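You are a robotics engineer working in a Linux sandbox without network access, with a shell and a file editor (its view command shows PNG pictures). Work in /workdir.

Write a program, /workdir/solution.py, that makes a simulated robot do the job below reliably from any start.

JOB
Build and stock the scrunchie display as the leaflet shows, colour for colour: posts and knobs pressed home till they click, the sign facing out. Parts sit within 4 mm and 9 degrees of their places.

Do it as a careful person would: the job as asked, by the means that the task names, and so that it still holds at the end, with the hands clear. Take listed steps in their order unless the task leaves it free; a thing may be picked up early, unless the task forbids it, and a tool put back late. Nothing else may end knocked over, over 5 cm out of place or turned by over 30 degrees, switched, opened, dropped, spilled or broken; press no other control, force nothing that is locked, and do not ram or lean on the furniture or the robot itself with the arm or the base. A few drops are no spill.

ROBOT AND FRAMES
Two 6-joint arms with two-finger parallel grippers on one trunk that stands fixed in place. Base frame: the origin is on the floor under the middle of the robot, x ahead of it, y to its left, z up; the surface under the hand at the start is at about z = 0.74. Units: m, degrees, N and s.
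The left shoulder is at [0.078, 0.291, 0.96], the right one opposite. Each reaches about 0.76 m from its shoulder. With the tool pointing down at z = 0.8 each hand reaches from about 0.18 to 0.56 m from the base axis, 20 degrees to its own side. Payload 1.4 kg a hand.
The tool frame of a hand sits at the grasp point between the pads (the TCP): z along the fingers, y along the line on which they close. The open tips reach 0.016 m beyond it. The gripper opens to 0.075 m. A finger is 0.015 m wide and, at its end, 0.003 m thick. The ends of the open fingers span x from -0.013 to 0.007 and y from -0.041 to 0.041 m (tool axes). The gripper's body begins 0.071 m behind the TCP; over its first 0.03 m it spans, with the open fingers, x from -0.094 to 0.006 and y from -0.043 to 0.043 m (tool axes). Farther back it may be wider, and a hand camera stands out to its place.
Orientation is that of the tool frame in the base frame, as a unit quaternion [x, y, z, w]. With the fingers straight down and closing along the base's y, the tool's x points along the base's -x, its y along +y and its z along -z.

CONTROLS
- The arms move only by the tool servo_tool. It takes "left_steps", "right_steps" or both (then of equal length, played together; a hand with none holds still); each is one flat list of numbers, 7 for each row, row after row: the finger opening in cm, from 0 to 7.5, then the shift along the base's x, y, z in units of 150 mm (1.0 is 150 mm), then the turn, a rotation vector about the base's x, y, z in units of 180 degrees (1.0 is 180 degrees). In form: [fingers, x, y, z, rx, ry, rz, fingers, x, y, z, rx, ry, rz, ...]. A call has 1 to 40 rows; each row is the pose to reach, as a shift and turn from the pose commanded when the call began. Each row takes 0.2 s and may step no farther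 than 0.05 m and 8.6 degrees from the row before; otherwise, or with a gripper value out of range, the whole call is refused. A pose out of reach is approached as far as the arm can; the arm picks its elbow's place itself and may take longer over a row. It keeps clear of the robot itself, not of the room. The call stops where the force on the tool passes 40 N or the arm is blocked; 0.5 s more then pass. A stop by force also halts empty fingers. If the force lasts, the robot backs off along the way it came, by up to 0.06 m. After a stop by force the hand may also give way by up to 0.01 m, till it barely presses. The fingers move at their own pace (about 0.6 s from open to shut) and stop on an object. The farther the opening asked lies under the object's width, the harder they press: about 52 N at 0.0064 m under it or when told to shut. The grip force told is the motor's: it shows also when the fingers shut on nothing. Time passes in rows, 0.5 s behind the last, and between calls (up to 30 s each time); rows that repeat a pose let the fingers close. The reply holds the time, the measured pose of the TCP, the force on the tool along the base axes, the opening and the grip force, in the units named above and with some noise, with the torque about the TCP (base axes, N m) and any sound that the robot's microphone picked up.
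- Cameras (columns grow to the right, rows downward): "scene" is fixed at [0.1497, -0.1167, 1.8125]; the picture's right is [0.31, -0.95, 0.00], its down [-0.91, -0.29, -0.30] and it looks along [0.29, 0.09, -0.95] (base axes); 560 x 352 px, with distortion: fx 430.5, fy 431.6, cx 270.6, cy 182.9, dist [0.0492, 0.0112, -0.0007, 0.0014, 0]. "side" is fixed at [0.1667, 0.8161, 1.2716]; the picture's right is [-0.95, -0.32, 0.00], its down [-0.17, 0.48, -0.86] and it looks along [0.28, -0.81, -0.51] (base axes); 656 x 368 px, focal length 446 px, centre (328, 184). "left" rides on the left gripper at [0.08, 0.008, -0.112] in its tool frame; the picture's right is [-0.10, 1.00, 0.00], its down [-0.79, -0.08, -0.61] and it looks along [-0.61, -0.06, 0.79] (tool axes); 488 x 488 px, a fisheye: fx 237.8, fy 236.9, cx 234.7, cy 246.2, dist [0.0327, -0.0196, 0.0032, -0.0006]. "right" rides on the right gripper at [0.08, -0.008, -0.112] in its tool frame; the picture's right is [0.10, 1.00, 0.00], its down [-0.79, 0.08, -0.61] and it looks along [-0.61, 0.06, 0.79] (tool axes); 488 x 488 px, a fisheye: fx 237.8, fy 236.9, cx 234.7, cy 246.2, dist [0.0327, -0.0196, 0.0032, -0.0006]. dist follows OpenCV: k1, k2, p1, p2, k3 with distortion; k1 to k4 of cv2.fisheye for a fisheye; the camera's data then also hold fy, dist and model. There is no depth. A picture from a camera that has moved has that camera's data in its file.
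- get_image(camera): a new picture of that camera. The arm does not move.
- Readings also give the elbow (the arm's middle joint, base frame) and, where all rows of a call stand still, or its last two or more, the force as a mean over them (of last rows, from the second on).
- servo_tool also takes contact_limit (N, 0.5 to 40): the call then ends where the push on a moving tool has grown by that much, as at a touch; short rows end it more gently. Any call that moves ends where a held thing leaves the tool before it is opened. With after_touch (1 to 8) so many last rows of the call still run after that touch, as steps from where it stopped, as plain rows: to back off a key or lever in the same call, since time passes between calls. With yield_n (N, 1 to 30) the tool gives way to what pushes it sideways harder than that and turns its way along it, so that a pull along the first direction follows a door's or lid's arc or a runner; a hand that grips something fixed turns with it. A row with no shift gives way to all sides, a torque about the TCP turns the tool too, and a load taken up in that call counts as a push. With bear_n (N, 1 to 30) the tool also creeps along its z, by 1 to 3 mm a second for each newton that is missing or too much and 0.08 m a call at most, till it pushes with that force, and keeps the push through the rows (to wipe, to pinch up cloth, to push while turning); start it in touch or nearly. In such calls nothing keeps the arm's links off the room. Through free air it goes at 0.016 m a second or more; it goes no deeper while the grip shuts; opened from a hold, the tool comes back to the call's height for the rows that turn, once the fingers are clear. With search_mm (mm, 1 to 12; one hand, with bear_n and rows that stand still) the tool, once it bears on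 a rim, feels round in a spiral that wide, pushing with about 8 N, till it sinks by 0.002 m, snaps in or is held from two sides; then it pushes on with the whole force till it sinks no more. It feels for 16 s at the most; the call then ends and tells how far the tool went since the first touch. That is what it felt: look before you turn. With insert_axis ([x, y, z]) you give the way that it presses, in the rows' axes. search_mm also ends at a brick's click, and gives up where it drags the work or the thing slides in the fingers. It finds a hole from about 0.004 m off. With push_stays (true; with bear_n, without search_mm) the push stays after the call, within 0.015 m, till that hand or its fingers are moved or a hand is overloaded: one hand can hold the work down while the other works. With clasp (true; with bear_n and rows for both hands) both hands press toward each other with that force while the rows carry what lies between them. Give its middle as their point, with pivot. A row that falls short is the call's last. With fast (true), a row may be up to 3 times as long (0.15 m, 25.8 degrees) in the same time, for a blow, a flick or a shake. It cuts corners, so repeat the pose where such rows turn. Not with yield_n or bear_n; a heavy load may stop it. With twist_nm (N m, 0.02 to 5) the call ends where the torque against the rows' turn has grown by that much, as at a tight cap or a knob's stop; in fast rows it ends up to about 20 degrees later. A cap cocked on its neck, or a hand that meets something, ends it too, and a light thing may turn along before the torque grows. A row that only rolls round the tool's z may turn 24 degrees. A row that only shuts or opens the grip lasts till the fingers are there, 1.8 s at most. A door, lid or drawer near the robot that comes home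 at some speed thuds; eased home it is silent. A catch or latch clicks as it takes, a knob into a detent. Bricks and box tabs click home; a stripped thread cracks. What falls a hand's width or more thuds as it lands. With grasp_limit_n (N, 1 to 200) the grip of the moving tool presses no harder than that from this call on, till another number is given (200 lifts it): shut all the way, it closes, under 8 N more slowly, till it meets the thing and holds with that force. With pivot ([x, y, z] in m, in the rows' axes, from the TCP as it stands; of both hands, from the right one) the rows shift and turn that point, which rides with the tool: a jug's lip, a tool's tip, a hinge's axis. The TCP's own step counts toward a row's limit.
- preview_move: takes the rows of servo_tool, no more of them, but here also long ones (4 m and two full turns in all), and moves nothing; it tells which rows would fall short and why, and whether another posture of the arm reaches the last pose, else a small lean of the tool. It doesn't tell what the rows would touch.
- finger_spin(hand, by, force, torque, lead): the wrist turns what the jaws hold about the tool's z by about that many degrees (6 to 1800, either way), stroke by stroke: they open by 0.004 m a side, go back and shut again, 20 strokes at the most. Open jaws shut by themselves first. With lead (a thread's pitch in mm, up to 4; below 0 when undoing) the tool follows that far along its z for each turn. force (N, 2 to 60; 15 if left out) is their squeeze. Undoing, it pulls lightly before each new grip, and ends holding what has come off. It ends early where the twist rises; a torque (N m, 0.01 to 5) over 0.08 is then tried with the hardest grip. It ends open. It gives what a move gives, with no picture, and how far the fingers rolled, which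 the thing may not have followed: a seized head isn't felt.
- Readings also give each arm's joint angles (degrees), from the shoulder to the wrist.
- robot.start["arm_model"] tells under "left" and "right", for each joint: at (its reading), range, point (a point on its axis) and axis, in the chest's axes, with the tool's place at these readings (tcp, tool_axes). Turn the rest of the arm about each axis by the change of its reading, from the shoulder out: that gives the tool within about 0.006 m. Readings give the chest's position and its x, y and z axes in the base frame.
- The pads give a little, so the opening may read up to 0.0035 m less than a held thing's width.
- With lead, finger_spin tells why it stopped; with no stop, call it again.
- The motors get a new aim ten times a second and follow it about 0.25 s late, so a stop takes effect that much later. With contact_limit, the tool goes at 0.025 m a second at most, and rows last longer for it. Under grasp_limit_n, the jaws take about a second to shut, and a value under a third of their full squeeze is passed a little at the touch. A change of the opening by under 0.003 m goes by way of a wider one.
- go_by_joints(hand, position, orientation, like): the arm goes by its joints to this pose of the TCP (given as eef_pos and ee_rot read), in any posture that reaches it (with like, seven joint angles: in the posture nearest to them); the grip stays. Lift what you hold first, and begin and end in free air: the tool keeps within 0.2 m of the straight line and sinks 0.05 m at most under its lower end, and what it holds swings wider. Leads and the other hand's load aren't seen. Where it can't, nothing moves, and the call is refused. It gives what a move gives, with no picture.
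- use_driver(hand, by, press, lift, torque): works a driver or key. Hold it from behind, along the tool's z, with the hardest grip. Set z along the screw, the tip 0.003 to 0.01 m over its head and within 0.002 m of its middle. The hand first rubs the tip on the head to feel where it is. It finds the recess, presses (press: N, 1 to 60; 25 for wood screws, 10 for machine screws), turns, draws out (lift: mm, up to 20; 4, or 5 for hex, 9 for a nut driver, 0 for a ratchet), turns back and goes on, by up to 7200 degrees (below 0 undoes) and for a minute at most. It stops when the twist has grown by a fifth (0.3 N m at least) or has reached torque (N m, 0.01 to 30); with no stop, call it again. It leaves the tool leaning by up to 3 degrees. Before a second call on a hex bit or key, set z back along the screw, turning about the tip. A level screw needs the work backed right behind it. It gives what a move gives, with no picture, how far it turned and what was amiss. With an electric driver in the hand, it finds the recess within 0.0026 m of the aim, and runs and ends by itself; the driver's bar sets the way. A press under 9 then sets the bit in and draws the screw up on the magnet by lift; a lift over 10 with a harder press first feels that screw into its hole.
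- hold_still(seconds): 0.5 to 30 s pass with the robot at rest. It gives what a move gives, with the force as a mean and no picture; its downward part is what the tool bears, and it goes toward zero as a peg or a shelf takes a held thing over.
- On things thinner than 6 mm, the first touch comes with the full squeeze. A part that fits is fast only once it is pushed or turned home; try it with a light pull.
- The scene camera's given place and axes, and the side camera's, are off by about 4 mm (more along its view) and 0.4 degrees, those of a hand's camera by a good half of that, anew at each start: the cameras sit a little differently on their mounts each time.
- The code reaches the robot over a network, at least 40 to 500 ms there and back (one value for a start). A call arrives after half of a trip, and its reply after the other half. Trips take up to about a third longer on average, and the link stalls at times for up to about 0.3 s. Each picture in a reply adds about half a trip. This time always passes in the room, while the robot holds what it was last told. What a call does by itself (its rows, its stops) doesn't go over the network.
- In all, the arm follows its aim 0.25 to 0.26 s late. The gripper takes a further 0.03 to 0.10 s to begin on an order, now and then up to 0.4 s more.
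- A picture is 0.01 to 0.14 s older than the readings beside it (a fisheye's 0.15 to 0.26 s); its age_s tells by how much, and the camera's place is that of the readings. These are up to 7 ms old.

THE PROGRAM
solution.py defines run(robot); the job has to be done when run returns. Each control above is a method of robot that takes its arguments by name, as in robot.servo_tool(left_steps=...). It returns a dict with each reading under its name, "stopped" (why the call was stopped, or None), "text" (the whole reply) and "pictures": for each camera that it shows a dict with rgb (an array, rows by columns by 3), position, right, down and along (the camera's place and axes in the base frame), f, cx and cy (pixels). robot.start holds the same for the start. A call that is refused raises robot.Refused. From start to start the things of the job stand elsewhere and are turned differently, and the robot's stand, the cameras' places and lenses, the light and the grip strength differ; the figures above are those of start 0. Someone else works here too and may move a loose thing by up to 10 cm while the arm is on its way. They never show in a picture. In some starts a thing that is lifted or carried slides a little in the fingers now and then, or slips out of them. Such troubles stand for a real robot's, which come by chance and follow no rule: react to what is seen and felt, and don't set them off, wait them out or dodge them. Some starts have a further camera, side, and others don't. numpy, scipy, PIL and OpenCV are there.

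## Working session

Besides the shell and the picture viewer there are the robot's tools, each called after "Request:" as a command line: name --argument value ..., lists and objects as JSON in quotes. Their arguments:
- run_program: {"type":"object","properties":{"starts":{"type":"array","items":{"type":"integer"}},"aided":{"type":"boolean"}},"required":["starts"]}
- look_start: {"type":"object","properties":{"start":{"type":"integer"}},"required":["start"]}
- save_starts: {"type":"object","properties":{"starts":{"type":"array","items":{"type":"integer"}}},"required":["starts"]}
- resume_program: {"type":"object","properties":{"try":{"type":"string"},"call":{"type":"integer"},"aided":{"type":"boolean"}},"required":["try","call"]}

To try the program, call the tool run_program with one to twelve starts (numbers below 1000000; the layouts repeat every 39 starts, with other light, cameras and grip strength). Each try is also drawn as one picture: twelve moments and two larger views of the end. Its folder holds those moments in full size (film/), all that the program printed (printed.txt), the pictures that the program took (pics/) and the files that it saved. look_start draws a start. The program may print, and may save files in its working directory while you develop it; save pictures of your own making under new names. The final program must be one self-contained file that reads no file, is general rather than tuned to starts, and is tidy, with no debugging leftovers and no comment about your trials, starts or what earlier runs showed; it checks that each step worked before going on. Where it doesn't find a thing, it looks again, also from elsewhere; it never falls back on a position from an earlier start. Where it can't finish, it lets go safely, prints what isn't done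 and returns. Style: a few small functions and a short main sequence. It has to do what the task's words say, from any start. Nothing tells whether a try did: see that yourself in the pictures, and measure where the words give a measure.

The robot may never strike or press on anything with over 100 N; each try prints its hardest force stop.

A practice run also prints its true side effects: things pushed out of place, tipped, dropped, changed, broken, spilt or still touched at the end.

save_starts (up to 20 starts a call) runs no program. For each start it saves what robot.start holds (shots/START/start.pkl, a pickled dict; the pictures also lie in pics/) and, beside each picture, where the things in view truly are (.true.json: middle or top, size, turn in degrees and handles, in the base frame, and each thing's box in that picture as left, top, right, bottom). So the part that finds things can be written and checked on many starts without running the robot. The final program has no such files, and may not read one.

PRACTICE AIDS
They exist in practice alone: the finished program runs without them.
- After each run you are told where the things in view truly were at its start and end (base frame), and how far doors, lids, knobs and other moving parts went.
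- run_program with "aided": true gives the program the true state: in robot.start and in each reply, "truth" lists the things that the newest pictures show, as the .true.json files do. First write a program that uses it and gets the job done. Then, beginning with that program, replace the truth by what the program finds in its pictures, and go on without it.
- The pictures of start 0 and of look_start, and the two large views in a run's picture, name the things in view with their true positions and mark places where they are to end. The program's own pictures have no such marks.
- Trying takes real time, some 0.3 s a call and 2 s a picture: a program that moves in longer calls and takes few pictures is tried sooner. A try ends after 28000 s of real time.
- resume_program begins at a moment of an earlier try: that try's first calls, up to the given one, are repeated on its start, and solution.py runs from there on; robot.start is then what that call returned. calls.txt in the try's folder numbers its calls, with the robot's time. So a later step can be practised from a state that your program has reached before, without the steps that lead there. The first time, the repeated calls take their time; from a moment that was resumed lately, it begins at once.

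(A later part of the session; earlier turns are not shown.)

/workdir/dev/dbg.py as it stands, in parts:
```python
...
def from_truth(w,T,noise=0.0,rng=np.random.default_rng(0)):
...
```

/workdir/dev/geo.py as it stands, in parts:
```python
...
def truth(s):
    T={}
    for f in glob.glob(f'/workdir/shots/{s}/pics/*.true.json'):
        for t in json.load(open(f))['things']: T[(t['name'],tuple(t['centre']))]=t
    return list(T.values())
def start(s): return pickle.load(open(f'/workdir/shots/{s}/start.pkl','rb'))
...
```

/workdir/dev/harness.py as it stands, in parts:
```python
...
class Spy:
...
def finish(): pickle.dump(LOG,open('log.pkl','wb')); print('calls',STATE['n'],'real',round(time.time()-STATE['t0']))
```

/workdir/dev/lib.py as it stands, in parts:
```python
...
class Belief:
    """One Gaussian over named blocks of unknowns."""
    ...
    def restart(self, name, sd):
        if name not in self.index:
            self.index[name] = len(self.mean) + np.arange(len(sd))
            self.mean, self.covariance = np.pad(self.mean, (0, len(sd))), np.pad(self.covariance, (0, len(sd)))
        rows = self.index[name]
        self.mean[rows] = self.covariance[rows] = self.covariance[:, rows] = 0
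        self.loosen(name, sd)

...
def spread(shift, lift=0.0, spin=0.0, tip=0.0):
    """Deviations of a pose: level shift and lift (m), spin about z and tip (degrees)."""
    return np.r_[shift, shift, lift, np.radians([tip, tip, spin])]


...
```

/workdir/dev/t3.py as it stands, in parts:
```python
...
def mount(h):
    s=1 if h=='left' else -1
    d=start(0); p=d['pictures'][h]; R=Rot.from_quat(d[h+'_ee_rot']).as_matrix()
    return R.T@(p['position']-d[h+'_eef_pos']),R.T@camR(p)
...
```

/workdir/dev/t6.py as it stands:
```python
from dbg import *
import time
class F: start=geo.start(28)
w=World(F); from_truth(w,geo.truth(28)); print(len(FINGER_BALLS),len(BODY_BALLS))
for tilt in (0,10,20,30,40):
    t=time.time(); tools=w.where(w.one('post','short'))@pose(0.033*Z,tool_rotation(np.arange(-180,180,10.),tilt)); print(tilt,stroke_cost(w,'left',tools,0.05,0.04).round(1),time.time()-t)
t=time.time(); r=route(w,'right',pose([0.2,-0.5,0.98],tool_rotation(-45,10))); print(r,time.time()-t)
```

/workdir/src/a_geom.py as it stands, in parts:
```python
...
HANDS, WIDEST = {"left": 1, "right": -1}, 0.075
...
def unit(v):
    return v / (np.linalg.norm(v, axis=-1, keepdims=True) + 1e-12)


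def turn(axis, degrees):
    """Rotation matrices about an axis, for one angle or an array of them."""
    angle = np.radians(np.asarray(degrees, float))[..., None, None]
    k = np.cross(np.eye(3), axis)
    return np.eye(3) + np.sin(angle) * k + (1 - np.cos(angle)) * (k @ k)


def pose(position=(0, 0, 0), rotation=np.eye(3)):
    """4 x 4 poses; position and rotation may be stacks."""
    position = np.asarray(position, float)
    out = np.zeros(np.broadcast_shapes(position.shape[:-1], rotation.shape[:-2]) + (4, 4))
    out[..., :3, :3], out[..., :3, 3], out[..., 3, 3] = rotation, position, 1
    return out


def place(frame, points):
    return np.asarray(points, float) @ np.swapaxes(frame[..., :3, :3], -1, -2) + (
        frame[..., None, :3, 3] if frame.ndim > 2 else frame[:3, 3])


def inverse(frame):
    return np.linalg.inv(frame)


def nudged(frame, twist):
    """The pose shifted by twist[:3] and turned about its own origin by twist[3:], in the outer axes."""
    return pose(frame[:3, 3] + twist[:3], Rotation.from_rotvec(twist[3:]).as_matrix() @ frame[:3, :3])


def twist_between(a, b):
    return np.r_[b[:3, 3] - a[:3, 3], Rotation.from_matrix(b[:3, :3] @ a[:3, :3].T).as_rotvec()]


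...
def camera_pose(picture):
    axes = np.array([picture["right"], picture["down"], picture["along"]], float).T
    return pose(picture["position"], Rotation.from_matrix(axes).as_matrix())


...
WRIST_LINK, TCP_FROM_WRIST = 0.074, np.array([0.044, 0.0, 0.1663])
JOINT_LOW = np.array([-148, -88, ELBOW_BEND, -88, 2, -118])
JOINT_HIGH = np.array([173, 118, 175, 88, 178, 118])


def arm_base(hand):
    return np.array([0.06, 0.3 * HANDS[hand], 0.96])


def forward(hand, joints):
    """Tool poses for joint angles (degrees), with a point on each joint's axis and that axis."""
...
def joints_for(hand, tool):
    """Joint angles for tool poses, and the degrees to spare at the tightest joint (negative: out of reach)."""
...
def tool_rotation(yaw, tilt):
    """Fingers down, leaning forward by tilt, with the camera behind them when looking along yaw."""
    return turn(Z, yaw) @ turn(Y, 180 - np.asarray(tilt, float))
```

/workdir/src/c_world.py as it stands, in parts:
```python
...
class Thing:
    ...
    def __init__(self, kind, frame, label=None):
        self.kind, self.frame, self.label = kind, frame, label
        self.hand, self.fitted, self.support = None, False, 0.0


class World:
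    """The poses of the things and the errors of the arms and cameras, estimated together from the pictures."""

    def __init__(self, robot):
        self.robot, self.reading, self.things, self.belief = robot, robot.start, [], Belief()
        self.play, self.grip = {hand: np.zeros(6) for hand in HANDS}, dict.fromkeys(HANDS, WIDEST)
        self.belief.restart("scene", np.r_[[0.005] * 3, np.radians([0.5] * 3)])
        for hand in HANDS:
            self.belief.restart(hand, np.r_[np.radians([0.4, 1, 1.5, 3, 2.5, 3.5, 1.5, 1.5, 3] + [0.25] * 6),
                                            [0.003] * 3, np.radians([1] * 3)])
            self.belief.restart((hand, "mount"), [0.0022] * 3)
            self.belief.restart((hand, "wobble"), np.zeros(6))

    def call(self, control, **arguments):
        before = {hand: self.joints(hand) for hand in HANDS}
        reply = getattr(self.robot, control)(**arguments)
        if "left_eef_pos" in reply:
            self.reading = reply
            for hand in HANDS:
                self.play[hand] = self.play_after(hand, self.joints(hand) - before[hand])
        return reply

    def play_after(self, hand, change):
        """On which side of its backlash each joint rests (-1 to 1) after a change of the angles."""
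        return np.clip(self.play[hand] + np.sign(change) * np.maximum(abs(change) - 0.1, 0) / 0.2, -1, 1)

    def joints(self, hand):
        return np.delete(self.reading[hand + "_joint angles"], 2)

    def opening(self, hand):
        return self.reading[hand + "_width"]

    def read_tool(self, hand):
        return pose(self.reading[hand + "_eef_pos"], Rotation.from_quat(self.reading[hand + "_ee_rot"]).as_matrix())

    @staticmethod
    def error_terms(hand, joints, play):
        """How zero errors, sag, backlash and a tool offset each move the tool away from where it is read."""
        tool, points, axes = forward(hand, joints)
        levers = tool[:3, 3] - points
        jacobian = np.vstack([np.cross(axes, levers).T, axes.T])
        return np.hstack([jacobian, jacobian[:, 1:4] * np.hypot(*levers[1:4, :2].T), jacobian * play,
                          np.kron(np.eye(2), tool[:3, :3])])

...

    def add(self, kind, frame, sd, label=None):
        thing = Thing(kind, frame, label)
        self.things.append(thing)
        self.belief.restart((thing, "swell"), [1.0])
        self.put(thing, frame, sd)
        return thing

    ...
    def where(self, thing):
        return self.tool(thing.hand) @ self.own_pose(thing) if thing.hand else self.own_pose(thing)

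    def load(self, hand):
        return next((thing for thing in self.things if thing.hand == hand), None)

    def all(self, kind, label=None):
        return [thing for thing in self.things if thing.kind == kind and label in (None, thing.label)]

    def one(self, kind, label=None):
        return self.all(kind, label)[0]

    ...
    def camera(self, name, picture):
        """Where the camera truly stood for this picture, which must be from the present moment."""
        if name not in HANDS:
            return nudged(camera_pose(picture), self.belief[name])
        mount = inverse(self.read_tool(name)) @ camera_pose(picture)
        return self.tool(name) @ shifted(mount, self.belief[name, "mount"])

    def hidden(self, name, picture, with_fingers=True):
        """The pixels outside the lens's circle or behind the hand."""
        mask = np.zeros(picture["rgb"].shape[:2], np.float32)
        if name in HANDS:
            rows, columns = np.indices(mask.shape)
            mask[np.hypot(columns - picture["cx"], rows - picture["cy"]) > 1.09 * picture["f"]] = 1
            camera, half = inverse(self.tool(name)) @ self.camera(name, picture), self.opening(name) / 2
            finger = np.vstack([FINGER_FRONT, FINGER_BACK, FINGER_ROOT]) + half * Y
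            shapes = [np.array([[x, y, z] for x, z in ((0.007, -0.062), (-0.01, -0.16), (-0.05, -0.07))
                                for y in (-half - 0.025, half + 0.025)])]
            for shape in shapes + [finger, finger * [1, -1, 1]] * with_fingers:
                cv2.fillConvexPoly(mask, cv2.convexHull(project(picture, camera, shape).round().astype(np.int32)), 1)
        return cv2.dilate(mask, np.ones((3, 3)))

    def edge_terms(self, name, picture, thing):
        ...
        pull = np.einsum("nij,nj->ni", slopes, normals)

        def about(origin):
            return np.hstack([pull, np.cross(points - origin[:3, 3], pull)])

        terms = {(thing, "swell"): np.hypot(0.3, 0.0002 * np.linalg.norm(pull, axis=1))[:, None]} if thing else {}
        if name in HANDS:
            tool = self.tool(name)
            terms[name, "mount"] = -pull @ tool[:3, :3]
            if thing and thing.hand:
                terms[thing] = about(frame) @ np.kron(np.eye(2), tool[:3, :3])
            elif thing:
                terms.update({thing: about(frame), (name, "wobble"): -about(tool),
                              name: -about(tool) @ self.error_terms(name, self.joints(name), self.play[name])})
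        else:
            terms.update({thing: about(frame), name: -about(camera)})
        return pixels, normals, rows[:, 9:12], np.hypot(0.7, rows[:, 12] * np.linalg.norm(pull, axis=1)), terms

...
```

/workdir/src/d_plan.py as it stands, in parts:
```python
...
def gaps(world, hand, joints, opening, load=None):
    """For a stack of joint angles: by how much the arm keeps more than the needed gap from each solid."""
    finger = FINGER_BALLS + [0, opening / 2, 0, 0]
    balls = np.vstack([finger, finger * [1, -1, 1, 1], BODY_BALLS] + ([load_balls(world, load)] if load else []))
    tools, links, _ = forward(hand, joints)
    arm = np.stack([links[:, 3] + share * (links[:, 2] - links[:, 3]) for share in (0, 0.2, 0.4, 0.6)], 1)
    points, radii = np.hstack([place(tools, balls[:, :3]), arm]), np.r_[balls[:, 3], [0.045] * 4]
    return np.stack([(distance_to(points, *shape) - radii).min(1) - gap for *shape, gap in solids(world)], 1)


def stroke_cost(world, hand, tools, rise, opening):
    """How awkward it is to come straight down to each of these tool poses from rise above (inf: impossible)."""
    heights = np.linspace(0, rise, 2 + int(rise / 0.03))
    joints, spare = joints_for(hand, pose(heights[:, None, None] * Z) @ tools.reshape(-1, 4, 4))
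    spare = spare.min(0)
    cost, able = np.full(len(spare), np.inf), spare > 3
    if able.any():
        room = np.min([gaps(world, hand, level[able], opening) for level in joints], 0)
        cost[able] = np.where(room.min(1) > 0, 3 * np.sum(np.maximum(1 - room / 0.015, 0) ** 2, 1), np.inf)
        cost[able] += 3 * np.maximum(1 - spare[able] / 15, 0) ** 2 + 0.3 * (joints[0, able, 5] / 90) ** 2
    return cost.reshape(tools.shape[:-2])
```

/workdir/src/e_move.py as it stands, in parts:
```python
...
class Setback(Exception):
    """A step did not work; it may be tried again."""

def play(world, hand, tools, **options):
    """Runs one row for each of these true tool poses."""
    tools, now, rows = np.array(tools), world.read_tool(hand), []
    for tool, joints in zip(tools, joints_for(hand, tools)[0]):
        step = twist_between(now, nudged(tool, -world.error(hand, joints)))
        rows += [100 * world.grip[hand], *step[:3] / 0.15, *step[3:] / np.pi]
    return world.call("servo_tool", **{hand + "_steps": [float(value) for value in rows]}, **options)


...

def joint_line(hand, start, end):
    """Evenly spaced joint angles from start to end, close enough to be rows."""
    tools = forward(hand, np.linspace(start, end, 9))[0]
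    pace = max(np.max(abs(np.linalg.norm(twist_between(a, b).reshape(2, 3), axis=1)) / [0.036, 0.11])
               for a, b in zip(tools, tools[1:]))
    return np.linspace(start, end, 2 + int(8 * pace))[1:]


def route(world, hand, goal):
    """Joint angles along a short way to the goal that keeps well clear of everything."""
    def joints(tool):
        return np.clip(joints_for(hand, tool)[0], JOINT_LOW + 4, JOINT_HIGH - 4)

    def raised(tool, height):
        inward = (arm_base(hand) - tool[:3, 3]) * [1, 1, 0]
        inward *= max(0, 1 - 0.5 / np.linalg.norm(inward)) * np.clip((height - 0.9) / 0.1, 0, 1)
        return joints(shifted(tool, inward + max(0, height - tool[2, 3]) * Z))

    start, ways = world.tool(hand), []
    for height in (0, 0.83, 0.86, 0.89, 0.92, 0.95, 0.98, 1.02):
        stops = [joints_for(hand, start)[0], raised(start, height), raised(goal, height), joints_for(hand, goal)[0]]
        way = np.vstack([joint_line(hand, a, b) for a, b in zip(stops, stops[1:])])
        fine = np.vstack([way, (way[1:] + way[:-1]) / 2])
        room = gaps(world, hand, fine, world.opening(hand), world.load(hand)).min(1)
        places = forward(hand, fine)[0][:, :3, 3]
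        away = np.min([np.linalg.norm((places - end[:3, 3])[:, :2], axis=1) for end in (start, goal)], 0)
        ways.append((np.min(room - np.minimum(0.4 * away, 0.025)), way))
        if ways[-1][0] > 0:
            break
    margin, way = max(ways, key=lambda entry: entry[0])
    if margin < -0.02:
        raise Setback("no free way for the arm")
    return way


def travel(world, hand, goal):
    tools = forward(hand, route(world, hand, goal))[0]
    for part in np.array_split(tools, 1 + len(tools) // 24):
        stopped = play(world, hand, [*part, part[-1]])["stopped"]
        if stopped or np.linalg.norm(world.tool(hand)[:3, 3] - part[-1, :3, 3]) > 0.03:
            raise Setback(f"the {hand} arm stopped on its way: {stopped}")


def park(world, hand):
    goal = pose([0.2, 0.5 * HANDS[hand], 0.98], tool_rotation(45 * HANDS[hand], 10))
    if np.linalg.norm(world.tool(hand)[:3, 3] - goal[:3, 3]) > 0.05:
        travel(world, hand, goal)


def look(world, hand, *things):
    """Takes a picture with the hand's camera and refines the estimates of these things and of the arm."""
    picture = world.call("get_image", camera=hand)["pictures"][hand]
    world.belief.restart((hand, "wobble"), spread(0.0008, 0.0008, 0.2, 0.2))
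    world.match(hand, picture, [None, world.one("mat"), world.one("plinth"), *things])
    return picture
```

View /workdir/tmp/a.png

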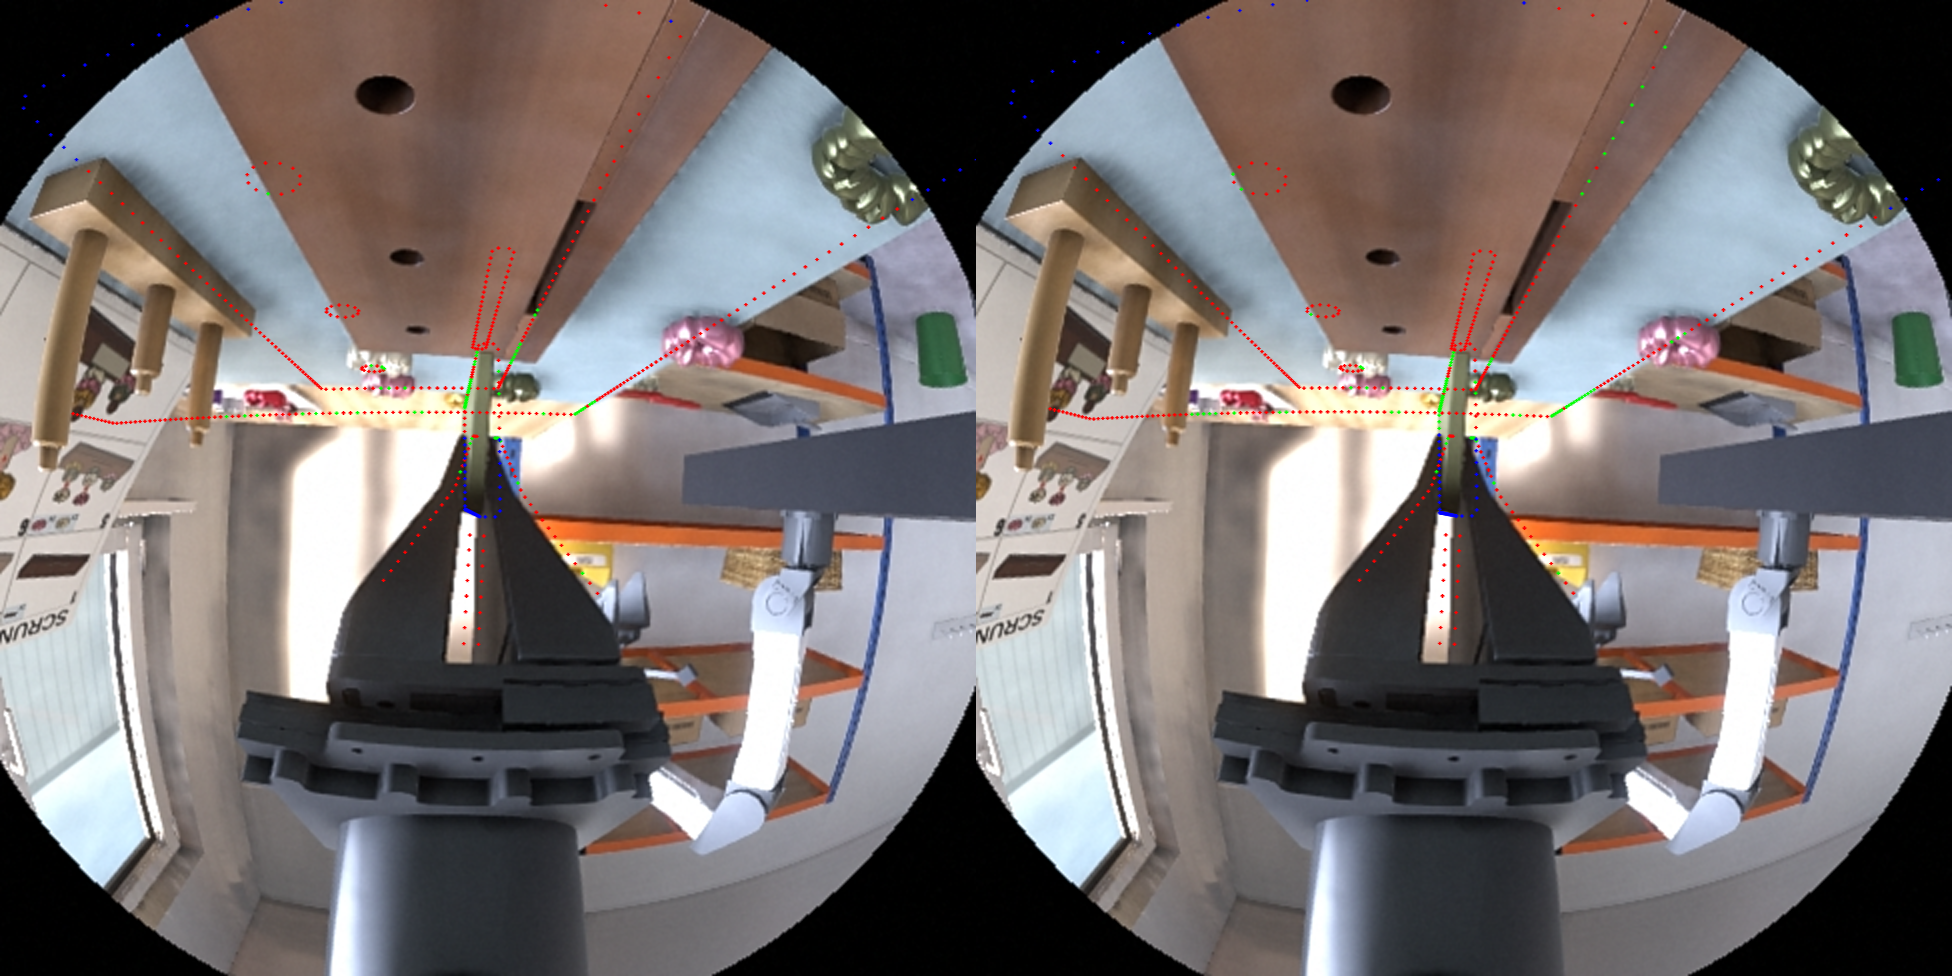

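```bash
cd /workdir/dev; export OMP_NUM_THREADS=1; cat > t10.py <<'EOF'
from dbg import *
import sys
for run,s,hand in(('008',22,'right'),('006',28,'left')):
    d=glob.glob(f'../runs/{run}*')[0]; L=pickle.load(open(d+'/log.pkl','rb'))
    rd=lambda o:pose(o[hand+'_eef_pos'],Rotation.from_quat(o[hand+'_ee_rot']).as_matrix())
    o0=geo.start(s); C=rd(o0); qp=joints_for(hand,C)[0]
    for i,(n,k,o) in enumerate(L):
        if hand+'_steps' not in k: continue
        r=np.array(k[hand+'_steps']).reshape(-1,7)[-1]; qc0=joints_for(hand,C)[0]; C=nudged(C,np.r_[r[1:4]*0.15,r[4:]*np.pi])
        if o['stopped']: C=rd(o)
        q=joints_for(hand,rd(o))[0]; qc=joints_for(hand,C)[0]
        print(i+1,'dcmd',(qc-qc0).round(1),'lag',(qc-q).round(2),((C-rd(o))[:3,3]*1000).round(1),np.round(o[hand+'_ft_force'],0))
EOF
python t10.py | cut -c1-170
```

```text
2 dcmd [ 52.6  22.8  -3.8 -29.3   2.3  39.5] lag [ 0.05  0.93 -0.64  0.16  0.34  0.29] [ 1.7  0.2 -3.3] [1. 0. 1.]
4 dcmd [ 15.1  16.2 -21.3  -4.2  -9.3 -33.6] lag [-0.    0.53 -0.16 -0.21 -0.36 -0.51] [ 0.4  1.1 -3.4] [-2. -2.  0.]
6 dcmd [-28.9  28.8 -38.    9.  -41.3 -57. ] lag [-0.16  1.45 -3.15  2.35 -0.64 -0.75] [-0.1 -0.1  1.4] [-5.  0. -1.]
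8 dcmd [-0.8  4.5 -0.4 -2.4 -1.2 -1.4] lag [-0.24 -0.26 -0.25  0.17 -0.53 -0.41] [ 1.6 -1.   4.7] [-2.  0. -1.]
9 dcmd [-0.1 -1.2  3.4 -2.3  0.1  0.4] lag [-0.22 -1.3   2.63 -1.55 -0.33  0.08] [-0.6 -1.5  0.7] [10.  2. -2.]
11 dcmd [0. 0. 0. 0. 0. 0.] lag [-0.09  0.52 -1.27 -2.41  0.74 -0.96] [13.8 -1.   3.1] [ 2. -0.  2.]
13 dcmd [-0.   0.7 -9.4  8.7 -0.  -0.1] lag [-0.07  1.33 -2.22  1.53  0.54 -0.32] [-0.2 -2.2 -3.6] [-10.  -1.   1.]
14 dcmd [0. 0. 0. 0. 0. 0.] lag [-0.08  0.45 -0.43  0.14  0.46 -0.08] [ 0.6 -1.9 -3. ] [-3. -0.  0.]
16 dcmd [ 20.3 -40.2  75.1 -45.4   4.4  31.5] lag [-0.04 -0.09  0.74 -0.25  0.08  0.25] [-2.6 -2.  -3. ] [ 3.  1. -0.]
18 dcmd [ 0.4  2.7  1.  -2.1  0.2  0.1] lag [ 0.14  0.64  0.16 -0.14  0.02  0.16] [-2.6 -0.1 -5.7] [ 1. -0.  1.]
19 dcmd [ 0.   0.7 -0.6  0.5 -0.1 -0.1] lag [ 0.18  0.74  0.27 -0.08  0.3   0.03] [-3.2 -0.9 -7.5] [-1. -2.  2.]
20 dcmd [ 0.   0.1  0.1  0.   0.3 -0.1] lag [ 0.22  0.81  0.41 -0.05  0.59 -0.08] [-3.8 -1.7 -9.3] [-1. -2.  3.]
21 dcmd [ 0.   0.1  0.1  0.   0.3 -0.1] lag [ 0.21  0.99  0.32  0.33  0.75 -0.3 ] [ -4.4  -2.7 -10.9] [ 1. -2.  4.]
23 dcmd [ 0.1  0.3 -0.5  0.   0.3  0. ] lag [ 0.29  1.18  0.07  0.02  1.06 -0.1 ] [ -2.5  -1.7 -11.3] [-1. -2.  3.]
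24 dcmd [ 0.1  0.2 -0.3 -0.3  0.3  0.2] lag [ 0.37  1.3  -0.07 -0.32  1.38 -0.28] [ -0.7  -1.  -11.5] [-1. -3.  4.]
25 dcmd [ 0.1  0.1 -0.1 -0.3  0.3 -0.2] lag [ 0.46  1.37 -0.08 -0.74  1.57 -0.41] [  0.5  -0.  -11.7] [-2. -3.  4.]
26 dcmd [-0.8  0.3  0.4 -0.9 -2.4  0.4] lag [0. 0. 0. 0. 0. 0.] [0. 0. 0.] [-0.  0.  1.]
28 dcmd [0. 0. 0. 0. 0. 0.] lag [ 0.06 -0.03  0.04 -0.07  0.03  0.08] [-0.3  0.4  0.1] [-0.  0. -0.]
29 dcmd [-0.1 -5.4 -3.4  9.3 -0.  -0.1] lag [ 0.03 -0.52 -0.46  0.68 -0.23 -0.01] [0.4 1.1 6. ] [ 0. -1.  1.]
31 dcmd [  2.1  26.5 -53.1   6.4  45.1  48. ] lag [ 0.05  0.37 -0.4   0.11  0.13  0.53] [ 0.1  0.7 -1.6] [-2. -2.  1.]
33 dcmd [-0.2 -0.6  9.8 -9.3 -0.7  0.8] lag [-0.18 -0.41  0.45 -0.47 -0.14  0.33] [ 1.2 -0.9  2.7] [11.  6.  0.]
34 dcmd [-0.2 -0.8  0.8 -0.1 -0.2 -0.2] lag [-0.19 -0.56  0.06 -0.24 -0.31  0.08] [ 2.  -0.2  6.3] [ 2.  2. -1.]
35 dcmd [-0.  -0.1 -0.4  0.2 -0.2 -0.2] lag [-0.13 -0.62  0.7  -0.62 -0.26 -0.01] [ 0.7 -0.4  3.5] [9. 7. 0.]
36 dcmd [ 0.1 -0.1  0.7 -0.4 -0.  -0.1] lag [-0.14 -0.55  0.61 -0.62 -0.36 -0.02] [ 0.8 -0.2  3.4] [-2. -1.  0.]
37 dcmd [-0.   1.5  2.  -3.9 -0.1 -0. ] lag [-0.29  0.54 -0.21  0.01 -0.13  0.08] [ 1.2 -2.6 -4.4] [8. 4. 0.]
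38 dcmd [-0.1  1.1 -1.2  1.1  0.5  0.1] lag [-0.23  0.28 -0.08 -0.16  0.06  0.08] [ 1.6 -2.3 -2.2] [-2. -2.  2.]
39 dcmd [ 0.1 -0.4  0.6 -0.2  0.1 -0. ] lag [-0.2  -0.06  0.5  -0.35  0.14  0.09] [ 0.6 -2.7 -1.8] [ 0. -0.  1.]
40 dcmd [ 0.  -0.3  0.6 -0.2  0.1  0. ] lag [-0.27 -0.38  0.89 -0.54  0.07  0.04] [ 0.6 -3.3 -0.5] [6. 3. 0.]
42 dcmd [0. 0. 0. 0. 0. 0.] lag [-0.21 -0.31  0.57 -0.6  -0.05  0.11] [ 1.3 -1.7  1. ] [-2. -0.  0.]
43 dcmd [-0.1 -2.3 -5.   7.  -0.4 -0.1] lag [-0.14 -0.76 -0.38  0.08 -0.25  0.07] [ 2.5  0.5 10.7] [-0. -0. -1.]
45 dcmd [  8.3 -27.6  45.5 -19.4  -1.9  -1.1] lag [ 0.09 -0.62  0.54 -0.8  -0.1   0.15] [-0.2  1.4  4.1] [ 2.  2. -0.]
47 dcmd [-0.1  1.7  4.3 -7.1  0.   0.5] lag [ 0.    0.34  0.63 -1.09 -0.15  0.48] [-0.8  0.4 -4.3] [-0.  1.  1.]
48 dcmd [-0.1  1.   0.   0.2 -0.1  0.3] lag [-0.01  0.06 -0.   -0.24 -0.2   0.47] [-0.   1.1  0.1] [ 0. -0. -0.]
49 dcmd [-0.  -0.3 -0.8  0.8 -0.1 -0. ] lag [-0.04 -0.14 -0.12 -0.21 -0.23  0.26] [1.  1.4 2.6] [ 0.  1. -0.]
50 dcmd [-0.  -0.2 -0.   0.  -0.  -0.2] lag [-0.05 -0.38  0.05 -0.43 -0.32  0.1 ] [1.1 1.5 4.3] [0. 0. 0.]
52 dcmd [-0.1 -0.9  1.9 -2.8 -0.1 -0.1] lag [-0.17 -0.74  0.29 -0.61 -0.37  0.17] [1.6 0.6 6.6] [ 3.  1. -1.]
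53 dcmd [-0.1 -0.4  0.3  0.2 -0.   0.1] lag [-0.15 -0.78  0.48 -0.6  -0.27  0.2 ] [0.7 0.  5.6] [ 1.  0. -1.]
54 dcmd [ 0.  -0.   0.2  0.   0.1  0. ] lag [-0.1  -0.79  0.55 -0.66 -0.1   0.22] [ 0.7 -0.1  5.4] [ 2.  1. -0.]
55 dcmd [ 0.6  4.2  1.8 -7.8  0.  -0.2] lag [0. 0. 0. 0. 0. 0.] [0. 0. 0.] [ 0. -1.  0.]
56 dcmd [0. 0. 0. 0. 0. 0.] lag [-0.07 -0.02  0.04  0.17 -0.26 -0.07] [-0.6 -0.4 -0.5] [-1. -1.  1.]
57 dcmd [-0.2 -6.6 -4.9 11.6 -0.1  0.1] lag [-0.16 -0.83 -0.25  0.41 -0.24  0.21] [ 1.1 -0.   8.1] [ 0.  1. -1.]
59 dcmd [-25.2  34.4 -72.8  72.4   0.6 -92. ] lag [-0.16  3.39 -7.37  4.56 -0.14 -0.32] [ 1.3 -1.   2.3] [-8. -1. -1.]
60 dcmd [ -5.3  14.4 -10.5  31.4   0.8 -81.3] lag [  0.02  10.14  -7.22  23.33  -0.21 -58.7 ] [-74.9  28.  -64.4] [ 3.  1. -1.]
2 dcmd [ -3.5  19.4  -8.5 -22.5   2.3 -17.7] lag [-0.05 -0.06  0.14 -0.25  0.25 -0.07] [ 0.8  0.9 -0.2] [-0.  0. -0.]
4 dcmd [ 12.5  12.1 -13.9  -7.3 -10.6 -35.9] lag [ 0.16  0.45 -0.71  0.16 -0.41 -0.34] [ 0.6 -3.2 -0. ] [-2.  1.  0.]
6 dcmd [-14.5  21.  -31.1   8.1 -14.9 -22. ] lag [-0.11  0.3   0.34  0.33 -0.48 -0.3 ] [-2.9  0.9 -4.9] [-2.  0.  0.]
8 dcmd [ 0.5 -0.7  9.5 -8.2  0.8  0.5] lag [ 0.07 -0.52  0.55 -0.3   0.12  0.21] [-0.4 -0.3  2.1] [-4.  2.  1.]
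9 dcmd [ 0.2 -1.   0.5 -0.5  0.6  0.5] lag [ 0.25 -0.63 -0.22  0.3   0.2   0.23] [ 0.3 -2.2  6.7] [ 4. -2. -0.]
10 dcmd [ 0.2 -0.1 -0.8  0.6  0.1  0. ] lag [ 0.22 -0.55  0.04  0.13  0.19  0.04] [-0.2 -1.7  4.8] [-0. -0. -1.]
11 dcmd [-0.   0.   0.3 -0.2 -0.  -0.2] lag [ 0.15 -0.38 -0.16  0.33  0.16 -0.17] [-0.1 -1.   4. ] [ 2. -1. -0.]
12 dcmd [-0.1  1.3  2.2 -3.6 -0.  -0.2] lag [ 0.24  0.4   0.25  0.02  0.02 -0.1 ] [-3.  -1.2 -5.3] [ 4. -2.  1.]
14 dcmd [0. 0. 0. 0. 0. 0.] lag [ 0.08  0.22  0.27 -0.49  0.47 -0.29] [ 0.6  0.5 -3.3] [-1. -0.  1.]
15 dcmd [-0.3 -1.7 -6.   7.7  0.  -0.1] lag [-0.02 -0.86  0.39 -0.14  0.47  0.04] [1.1 1.2 5.9] [ 0.  0. -2.]
17 dcmd [  6.2 -40.2  64.4 -35.6  22.1  42.2] lag [ 0.12 -0.32 -0.05  0.18 -0.   -0.14] [-0.3 -0.8  2.2] [ 3. -1.  0.]
19 dcmd [-0.1  2.2  2.7 -5.1 -1.1  0.3] lag [-0.07  0.33 -0.11  0.15 -0.3   0.06] [-0.7 -0.1 -2. ] [1. 1. 1.]
20 dcmd [-0.2  0.7 -0.1  0.1 -0.3  0.2] lag [-0.13  0.11 -0.32  0.17 -0.38  0.2 ] [ 0.8 -0.7  0.6] [-2.  0.  0.]
21 dcmd [-0.1 -0.2 -0.2  0.  -0.1  0.1] lag [-0.14 -0.07 -0.24  0.08 -0.24  0.26] [ 1.2 -0.5  1.7] [-0. -0. -0.]
22 dcmd [-0.  -0.2  0.1 -0.1  0.3  0.1] lag [-0.13 -0.27 -0.11  0.18 -0.04  0.13] [0.8 0.5 2.2] [-1. -0. -0.]
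24 dcmd [-0.3 -1.   1.5 -1.6 -0.  -0.1] lag [-0.07 -0.58  0.64 -0.6  -0.03 -0.15] [-0.2  0.8  1.7] [ 3. -3. -2.]
25 dcmd [ 0.1 -0.3  0.7 -0.7  0.  -0.3] lag [-0.06 -0.6   0.63 -0.83 -0.2  -0.26] [ 0.4 -0.1  2.3] [ 1. -1. -1.]
26 dcmd [ 0.  -0.  -0.  -0.2 -0.2 -0.1] lag [-0.04 -0.42  0.31 -0.56 -0.16 -0.29] [ 1.  -0.4  2.3] [ 1. -0. -1.]
27 dcmd [ 0.1  4.1  2.  -6.7 -0.6 -0. ] lag [0. 0. 0. 0. 0. 0.] [0. 0. 0.] [ 0. -0. -2.]
29 dcmd [0. 0. 0. 0. 0. 0.] lag [ 0.05 -0.02 -0.01  0.04 -0.   -0.06] [-0.2 -0.3  0.1] [1. 0. 1.]
30 dcmd [-0.1 -7.2 -6.  13.3 -0.2 -0. ] lag [ 0.01 -0.73 -0.35  0.62 -0.14 -0.07] [ 0.4 -0.7  6.1] [-0.  1. -1.]
32 dcmd [-18.6  28.4 -36.3  22.7   0.8   0.6] lag [ 0.02  0.06 -0.58  0.71  0.03 -0.03] [ 0.1 -0.1  1.8] [-2.  1.  0.]
34 dcmd [ 0.   1.7  5.6 -6.8  0.3 -0.2] lag [ 0.04 -0.13  0.3  -0.12  0.22 -0.31] [-0.9  0.7 -0.3] [-0. -0.  0.]
35 dcmd [ 0.  -0.1  0.8 -0.6  0.2 -0.3] lag [-0.01 -0.34  0.64 -0.35  0.07 -0.6 ] [-1.3  0.9 -0. ] [-0. -0. -0.]
36 dcmd [-0.1  1.9  1.4 -3.6 -0.2 -0.3] lag [-0.05 -0.18  0.27  0.19 -0.2  -0.73] [-1.8  0.7  0. ] [ 0. -0.  0.]
38 dcmd [0. 0. 0. 0. 0. 0.] lag [-0.13 -0.2   0.1   0.37 -0.29 -0.56] [-1.4  0.9  0.8] [-1. -0.  0.]
39 dcmd [-0.1 -4.1 -2.7  6.8 -0.1 -0. ] lag [-0.09 -0.83 -0.35  0.49 -0.35 -0.49] [ 2.3 -0.2  8. ] [ 0.  1. -1.]
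41 dcmd [ 20.4  -5.3  -9.2  41.5  19.4 112.2] lag [ 0.31 -0.55 -0.4   0.33  0.34  0.07] [ 0.7 -1.8  5.7] [-0.  1. -0.]
43 dcmd [ 0.4 -0.2  5.4 -6.3 -0.8  0.3] lag [ 0.3  -0.6   0.08  0.12  0.13 -0.  ] [-0.7 -1.7  4. ] [ 5. -3.  1.]
44 dcmd [-0.1  0.   0.4 -0.  -0.2 -0.1] lag [ 0.13 -0.48  0.05  0.11 -0.06 -0.09] [-0.5 -1.1  3.2] [ 1. -0. -0.]
46 dcmd [ -0.3   4.3   6.3 -10.8  -0.6  -0.3] lag [ 0.01 -0.25  0.61 -0.49 -0.12 -0.34] [-1.3  0.1 -0.7] [ 0. -0.  1.]
48 dcmd [0. 0. 0. 0. 0. 0.] lag [ 0.06 -0.17  0.18 -0.06  0.02 -0.28] [-0.7 -0.1  0.5] [ 1. -0.  0.]
49 dcmd [-0.1 -4.6 -6.6 11.3 -0.1  0. ] lag [ 0.17 -0.64 -0.56  0.61  0.01  0.04] [ 0.8 -1.8  6.9] [ 0. -1. -1.]
```

```bash
cd /workdir; python - <<'EOF'
import re
p='/workdir/src/a_geom.py'; s=open(p).read()
s=s.replace('''    return pose(frame[:3, 3] + twist[:3], Rotation.from_rotvec(twist[3:]).as_matrix() @ frame[:3, :3])''',
'''    spin = turn(unit(twist[..., 3:]), np.degrees(np.linalg.norm(twist[..., 3:], axis=-1)))
    return pose(frame[..., :3, 3] + twist[..., :3], spin @ frame[..., :3, :3])''')
s=s.replace('''    """Rotation matrices about an axis, for one angle or an array of them."""''','''    """Rotation matrices; axis and angle may be stacks."""''')
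s=s.replace("k = np.cross(np.eye(3), axis)","k = np.cross(np.eye(3), axis[..., None, :])")
s=s.replace("JOINT_HIGH = np.array([173, 118, 175, 88, 178, 118])","JOINT_HIGH = np.array([173, 118, 175, 88, 178, 118])\nFRICTION = np.array([0.13, 0.42, 0.38, 0.38, 0.24, 0.22])")
open(p,'w').write(s)

p='/workdir/src/c_world.py'; s=open(p).read()
a=s.index('    def __init__(self, robot):'); b=s.index('    def add(self')
s=s[:a]+'''    def __init__(self, robot):
        self.robot, self.reading, self.things, self.belief = robot, robot.start, [], Belief()
        self.play, self.grip, self.command, self.mount = {}, {}, {}, {}
        self.belief.restart("scene", spread(0.005, 0.007, 0.5, 0.5))
        for hand in HANDS:
            self.play[hand], self.grip[hand], self.command[hand] = np.zeros(6), WIDEST, self.read_tool(hand)
            self.mount[hand] = inverse(self.read_tool(hand)) @ camera_pose(robot.start["pictures"][hand])
            zeros, sag, backlash = [0.4, 1, 1.5, 3, 2.5, 3.5], [1.5, 1.5, 3, 3, 3], [0.25] * 6
            self.belief.restart(hand, np.r_[np.radians(zeros + sag + backlash), spread(0.002, 0.002, 0.5, 0.5)])
            self.belief.restart((hand, "mount"), spread(0.003, 0.003, 0.25, 0.25))
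            self.belief.restart((hand, "wobble"), np.zeros(6))

    def call(self, control, **arguments):
        before = {hand: self.joints(hand) for hand in HANDS}
        reply = getattr(self.robot, control)(**arguments)
        if "left_eef_pos" in reply:
            self.reading = reply
            for hand in HANDS:
                self.play[hand] = self.play_after(hand, self.joints(hand) - before[hand])
        return reply

    def play_after(self, hand, change):
        """On which side of its backlash each joint rests (-1 to 1) after a change of the angles."""
        return np.clip(self.play[hand] + np.sign(change) * np.maximum(abs(change) - 0.1, 0) / 0.2, -1, 1)

    def joints(self, hand):
        return np.delete(self.reading[hand + "_joint angles"], 2)

    def opening(self, hand):
        return self.reading[hand + "_width"]

    def read_tool(self, hand):
        return pose(self.reading[hand + "_eef_pos"], Rotation.from_quat(self.reading[hand + "_ee_rot"]).as_matrix())

    def error_terms(self, hand, joints):
        """How zero errors, sag, backlash and a tool offset each move the tool away from where it is read."""
        tool, points, axes = forward(hand, joints)
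        jacobian = np.concatenate([np.cross(axes, tool[..., None, :3, 3] - points), axes], -1)
        weight = -np.cross(axes, place(tool, [HAND_CENTRE]) - points)[..., 2:]
        play = self.play_after(hand, joints - self.joints(hand))[..., None]
        offset = np.kron(np.eye(2), np.swapaxes(tool[..., :3, :3], -1, -2))
        return np.concatenate([jacobian, (jacobian * weight)[..., 1:, :], jacobian * play, offset], -2)

    def error(self, hand, joints):
        return self.belief[hand] @ self.error_terms(hand, joints) + self.belief[hand, "wobble"]

    def tool(self, hand):
        """Where the tool truly is."""
        return nudged(self.read_tool(hand), self.error(hand, self.joints(hand)))

    def tools_at(self, hand, joints):
        return nudged(forward(hand, joints)[0], self.error(hand, joints))

    def joints_for(self, hand, tools):
        """The joint readings at which the tool truly has these poses, and the degrees to spare."""
        joints, spare = joints_for(hand, tools)
        joints, read_spare = joints_for(hand, nudged(tools, -self.error(hand, joints)))
        return joints_for(hand, nudged(tools, -self.error(hand, joints)))[0], np.minimum(spare + 3, read_spare)

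'''+s[b:]
a=s.index('        mount = inverse(self.read_tool(name))'); b=s.index('    def hidden(')
s=s[:a]+'''        return self.tool(name) @ nudged(self.mount[name], self.belief[name, "mount"])

'''+s[b:]
s=s.replace('''            terms[name, "mount"] = -pull @ tool[:3, :3]
''','''            terms[name, "mount"] = -about(camera) @ np.kron(np.eye(2), tool[:3, :3])
''')
s=s.replace("self.error_terms(name, self.joints(name), self.play[name])","self.error_terms(name, self.joints(name)).T")
open(p,'w').write(s)

p='/workdir/src/a_geom.py'; s=open(p).read()
s=s.replace("JOINT_LOW =","HAND_CENTRE = np.array([-0.035, 0.0, -0.1])\nJOINT_LOW =",1)
open(p,'w').write(s)

p='/workdir/src/d_plan.py'; s=open(p).read()
s=s.replace("    tools, links, _ = forward(hand, joints)\n","    tools, links = world.tools_at(hand, joints), forward(hand, joints)[1]\n")
s=s.replace("joints, spare = joints_for(hand, pose(heights[:, None, None] * Z) @ tools.reshape(-1, 4, 4))","joints, spare = world.joints_for(hand, pose(heights[:, None, None] * Z) @ tools.reshape(-1, 4, 4))")
open(p,'w').write(s)

p='/workdir/src/e_move.py'; s=open(p).read()
a=s.index('def play('); b=s.index('def joint_line')
s=s[:a]+'''def play(world, hand, path, **options):
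    """Runs one row for each set of joint angles, leading every joint by what its friction holds it back."""
    last, command = joints_for(hand, world.read_tool(hand))[0], world.command[hand]
    lead, rows = joints_for(hand, command)[0] - last, []
    for joints in path:
        lead, last = np.clip(lead + 8 * (joints - last), -FRICTION, FRICTION), joints
        world.command[hand] = forward(hand, joints + lead)[0]
        step = twist_between(command, world.command[hand])
        rows += [100 * world.grip[hand], *step[:3] / 0.15, *step[3:] / np.pi]
    return servo(world, hand, rows, **options)


def servo(world, hand, rows, **options):
    reply = world.call("servo_tool", **{hand + "_steps": [float(value) for value in rows]}, **options)
    lag = twist_between(world.read_tool(hand), world.command[hand])
    if reply["stopped"] or np.linalg.norm(lag * [1, 1, 1, 0.3, 0.3, 0.3]) > 0.03:
        world.command[hand] = world.read_tool(hand)
    return reply


def stay(world, hand, count=1, **options):
    return servo(world, hand, [100 * world.grip[hand], 0, 0, 0, 0, 0, 0] * count, **options)


def set_grip(world, hand, opening, **options):
    world.grip[hand] = opening
    return stay(world, hand, 2, **options)


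def glide(world, hand, *goals, step=0.015, **options):
    """Goes in straight lines through the goals, and slows down before each."""
    tools = [world.tool(hand)]
    for goal in goals:
        start, way = tools[-1], twist_between(tools[-1], goal)
        count = 1 + int(max(np.linalg.norm(way[:3]) / step, np.linalg.norm(way[3:]) / 0.08))
        tools += [nudged(start, way * min(1, k / (count + 0.3))) for k in range(1, count + 3)]
    return play(world, hand, world.joints_for(hand, np.array(tools[1:]))[0], **options)


def arrive(world, hand, goal, tolerance=0.0015, tries=3):
    """Takes out what the joints' friction has left between the tool and its goal."""
    aim = goal
    for _ in range(tries):
        miss = twist_between(world.tool(hand), goal)
        if np.linalg.norm(miss * [1, 1, 0.7, 0.05, 0.05, 0.05]) < tolerance:
            return
        aim = nudged(aim, 0.7 * miss)
        glide(world, hand, aim)


'''+s[b:]
s=s.replace("return np.clip(joints_for(hand, tool)[0], JOINT_LOW + 4, JOINT_HIGH - 4)","return np.clip(world.joints_for(hand, tool)[0], JOINT_LOW + 3, JOINT_HIGH - 3)")
s=s.replace("stops = [joints_for(hand, start)[0], raised(start, height), raised(goal, height), joints_for(hand, goal)[0]]","stops = [world.joints(hand), raised(start, height), raised(goal, height), joints(goal)]")
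s=s.replace("places = forward(hand, fine)[0][:, :3, 3]","places = world.tools_at(hand, fine)[:, :3, 3]")
s=s.replace("/ [0.036, 0.11])","/ [0.034, 0.11])")
a=s.index('def travel('); b=s.index('def park')
s=s[:a]+'''def travel(world, hand, goal):
    way = route(world, hand, goal)
    for part in np.array_split(way, 1 + len(way) // 24):
        stopped = play(world, hand, [*part, part[-1]])["stopped"]
        if stopped or np.linalg.norm(world.read_tool(hand)[:3, 3] - forward(hand, part[-1])[0][:3, 3]) > 0.03:
            raise Setback(f"the {hand} arm stopped on its way: {stopped}")


'''+s[b:]
s=s.replace('''    picture = world.call("get_image", camera=hand)["pictures"][hand]
''','''    world.call("hold_still", seconds=0.5)
    picture = world.call("get_image", camera=hand)["pictures"][hand]
''')
open(p,'w').write(s)
EOF
cat > solution.py <<'EOF'
import sys; sys.path.insert(0,'/workdir/dev')
from harness import *
import geo, traceback
def run(robot):
    w=World(Spy(robot,1)); out=[]
    def pic(name):
        w.call('hold_still',seconds=0.5); o=w.call('get_image',camera=name)
        out.append((name,o['pictures'][name],{a:b for a,b in w.reading.items() if a not in('pictures','truth')},dict(w.play),o.get('truth')))
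    try:
        st=[s for s in range(39) if all(any(t['name']==u['name'] and np.allclose(t['centre'],u['centre'],atol=0.003) for u in geo.truth(s)) for t in robot.start['truth'] if 'knob' not in t['name'])]
        print(st); dbg.from_truth(w,geo.truth(st[0])); M=w.where(w.one('mat')); pl=w.where(w.one('plinth'))[:3,3]
        park(w,'left'); park(w,'right'); pic('scene')
        for hand,side in HANDS.items():
            travel(w,hand,pose([M[0,3]-0.1,M[1,3]+0.22*side,0.96],tool_rotation(0,5))); pic(hand)
            d=pl-arm_base(hand); head=np.degrees(np.arctan2(d[1],d[0]))
            travel(w,hand,pose(pl*[1,1,0]+[0.02,0,0.92],tool_rotation(head+35*side,20))); pic(hand)
            travel(w,hand,pose(pl*[1,1,0]+[0.03,-0.02*side,0.90],tool_rotation(head-30*side,35))); pic(hand)
            park(w,hand)
    except Exception: traceback.print_exc(file=sys.stdout)
    pickle.dump((robot.start,out),open('survey.pkl','wb')); finish()
EOF
cd dev; export OMP_NUM_THREADS=1; python build.py; python t6.py | tail -22
```

```text
34 36
0 [inf inf inf inf inf inf inf inf inf inf inf inf inf inf inf inf inf inf inf inf inf inf inf inf inf inf inf inf inf inf inf inf inf inf inf inf] 0.0032024383544921875
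10 [inf inf inf inf inf inf inf inf inf inf inf inf inf inf inf inf inf inf inf inf inf inf inf inf inf inf inf inf inf inf inf inf inf inf inf inf] 0.0024230480194091797
20 [inf inf inf inf inf inf inf inf inf inf inf inf inf inf inf inf inf inf inf inf inf inf inf inf inf inf inf inf inf inf inf inf inf inf inf inf] 0.0022912025451660156
30 [inf inf inf inf inf inf inf inf inf inf 2.4 1.1 2.  3.9 4.9 4.2 2.5 1.9 1.9 2.7 inf inf inf inf inf inf inf inf inf inf inf inf inf inf inf inf] 0.014745712280273438
40 [inf inf inf inf inf inf inf inf inf 2.4 0.9 2.2 inf inf inf inf 2.2 1.  1.3 2.1 inf inf inf inf inf inf inf inf inf inf inf inf inf inf inf inf] 0.017310142517089844
[[ 28.666   11.7315  92.1067  76.5094  89.6799  28.5504]
 [ 22.2724  10.3843  93.4188  75.7587  89.5789  25.6381]
 [ 15.8788   9.0371  94.731   75.008   89.4778  22.7258]
 [  9.4852   7.6898  96.0431  74.2573  89.3767  19.8134]
 [  3.0915   6.3426  97.3553  73.5067  89.2757  16.9011]
 [ -3.3021   4.9954  98.6675  72.756   89.1746  13.9888]
 [ -9.6957   3.6482  99.9796  72.0053  89.0735  11.0764]
 [-16.0893   2.301  101.2918  71.2547  88.9725   8.1641]
 [-22.4829   0.9537 102.604   70.504   88.8714   5.2518]
 [-28.8765  -0.3935 103.9161  69.7533  88.7703   2.3394]
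 [-35.2701  -1.7407 105.2283  69.0027  88.6693  -0.5729]
 [-41.6637  -3.0879 106.5404  68.252   88.5682  -3.4852]
 [-48.0573  -4.4351 107.8526  67.5013  88.4671  -6.3976]
 [-54.451   -5.7824 109.1648  66.7507  88.3661  -9.3099]
 [-54.451   -5.7824 109.1648  66.7507  88.3661  -9.3099]] 0.016538381576538086
```

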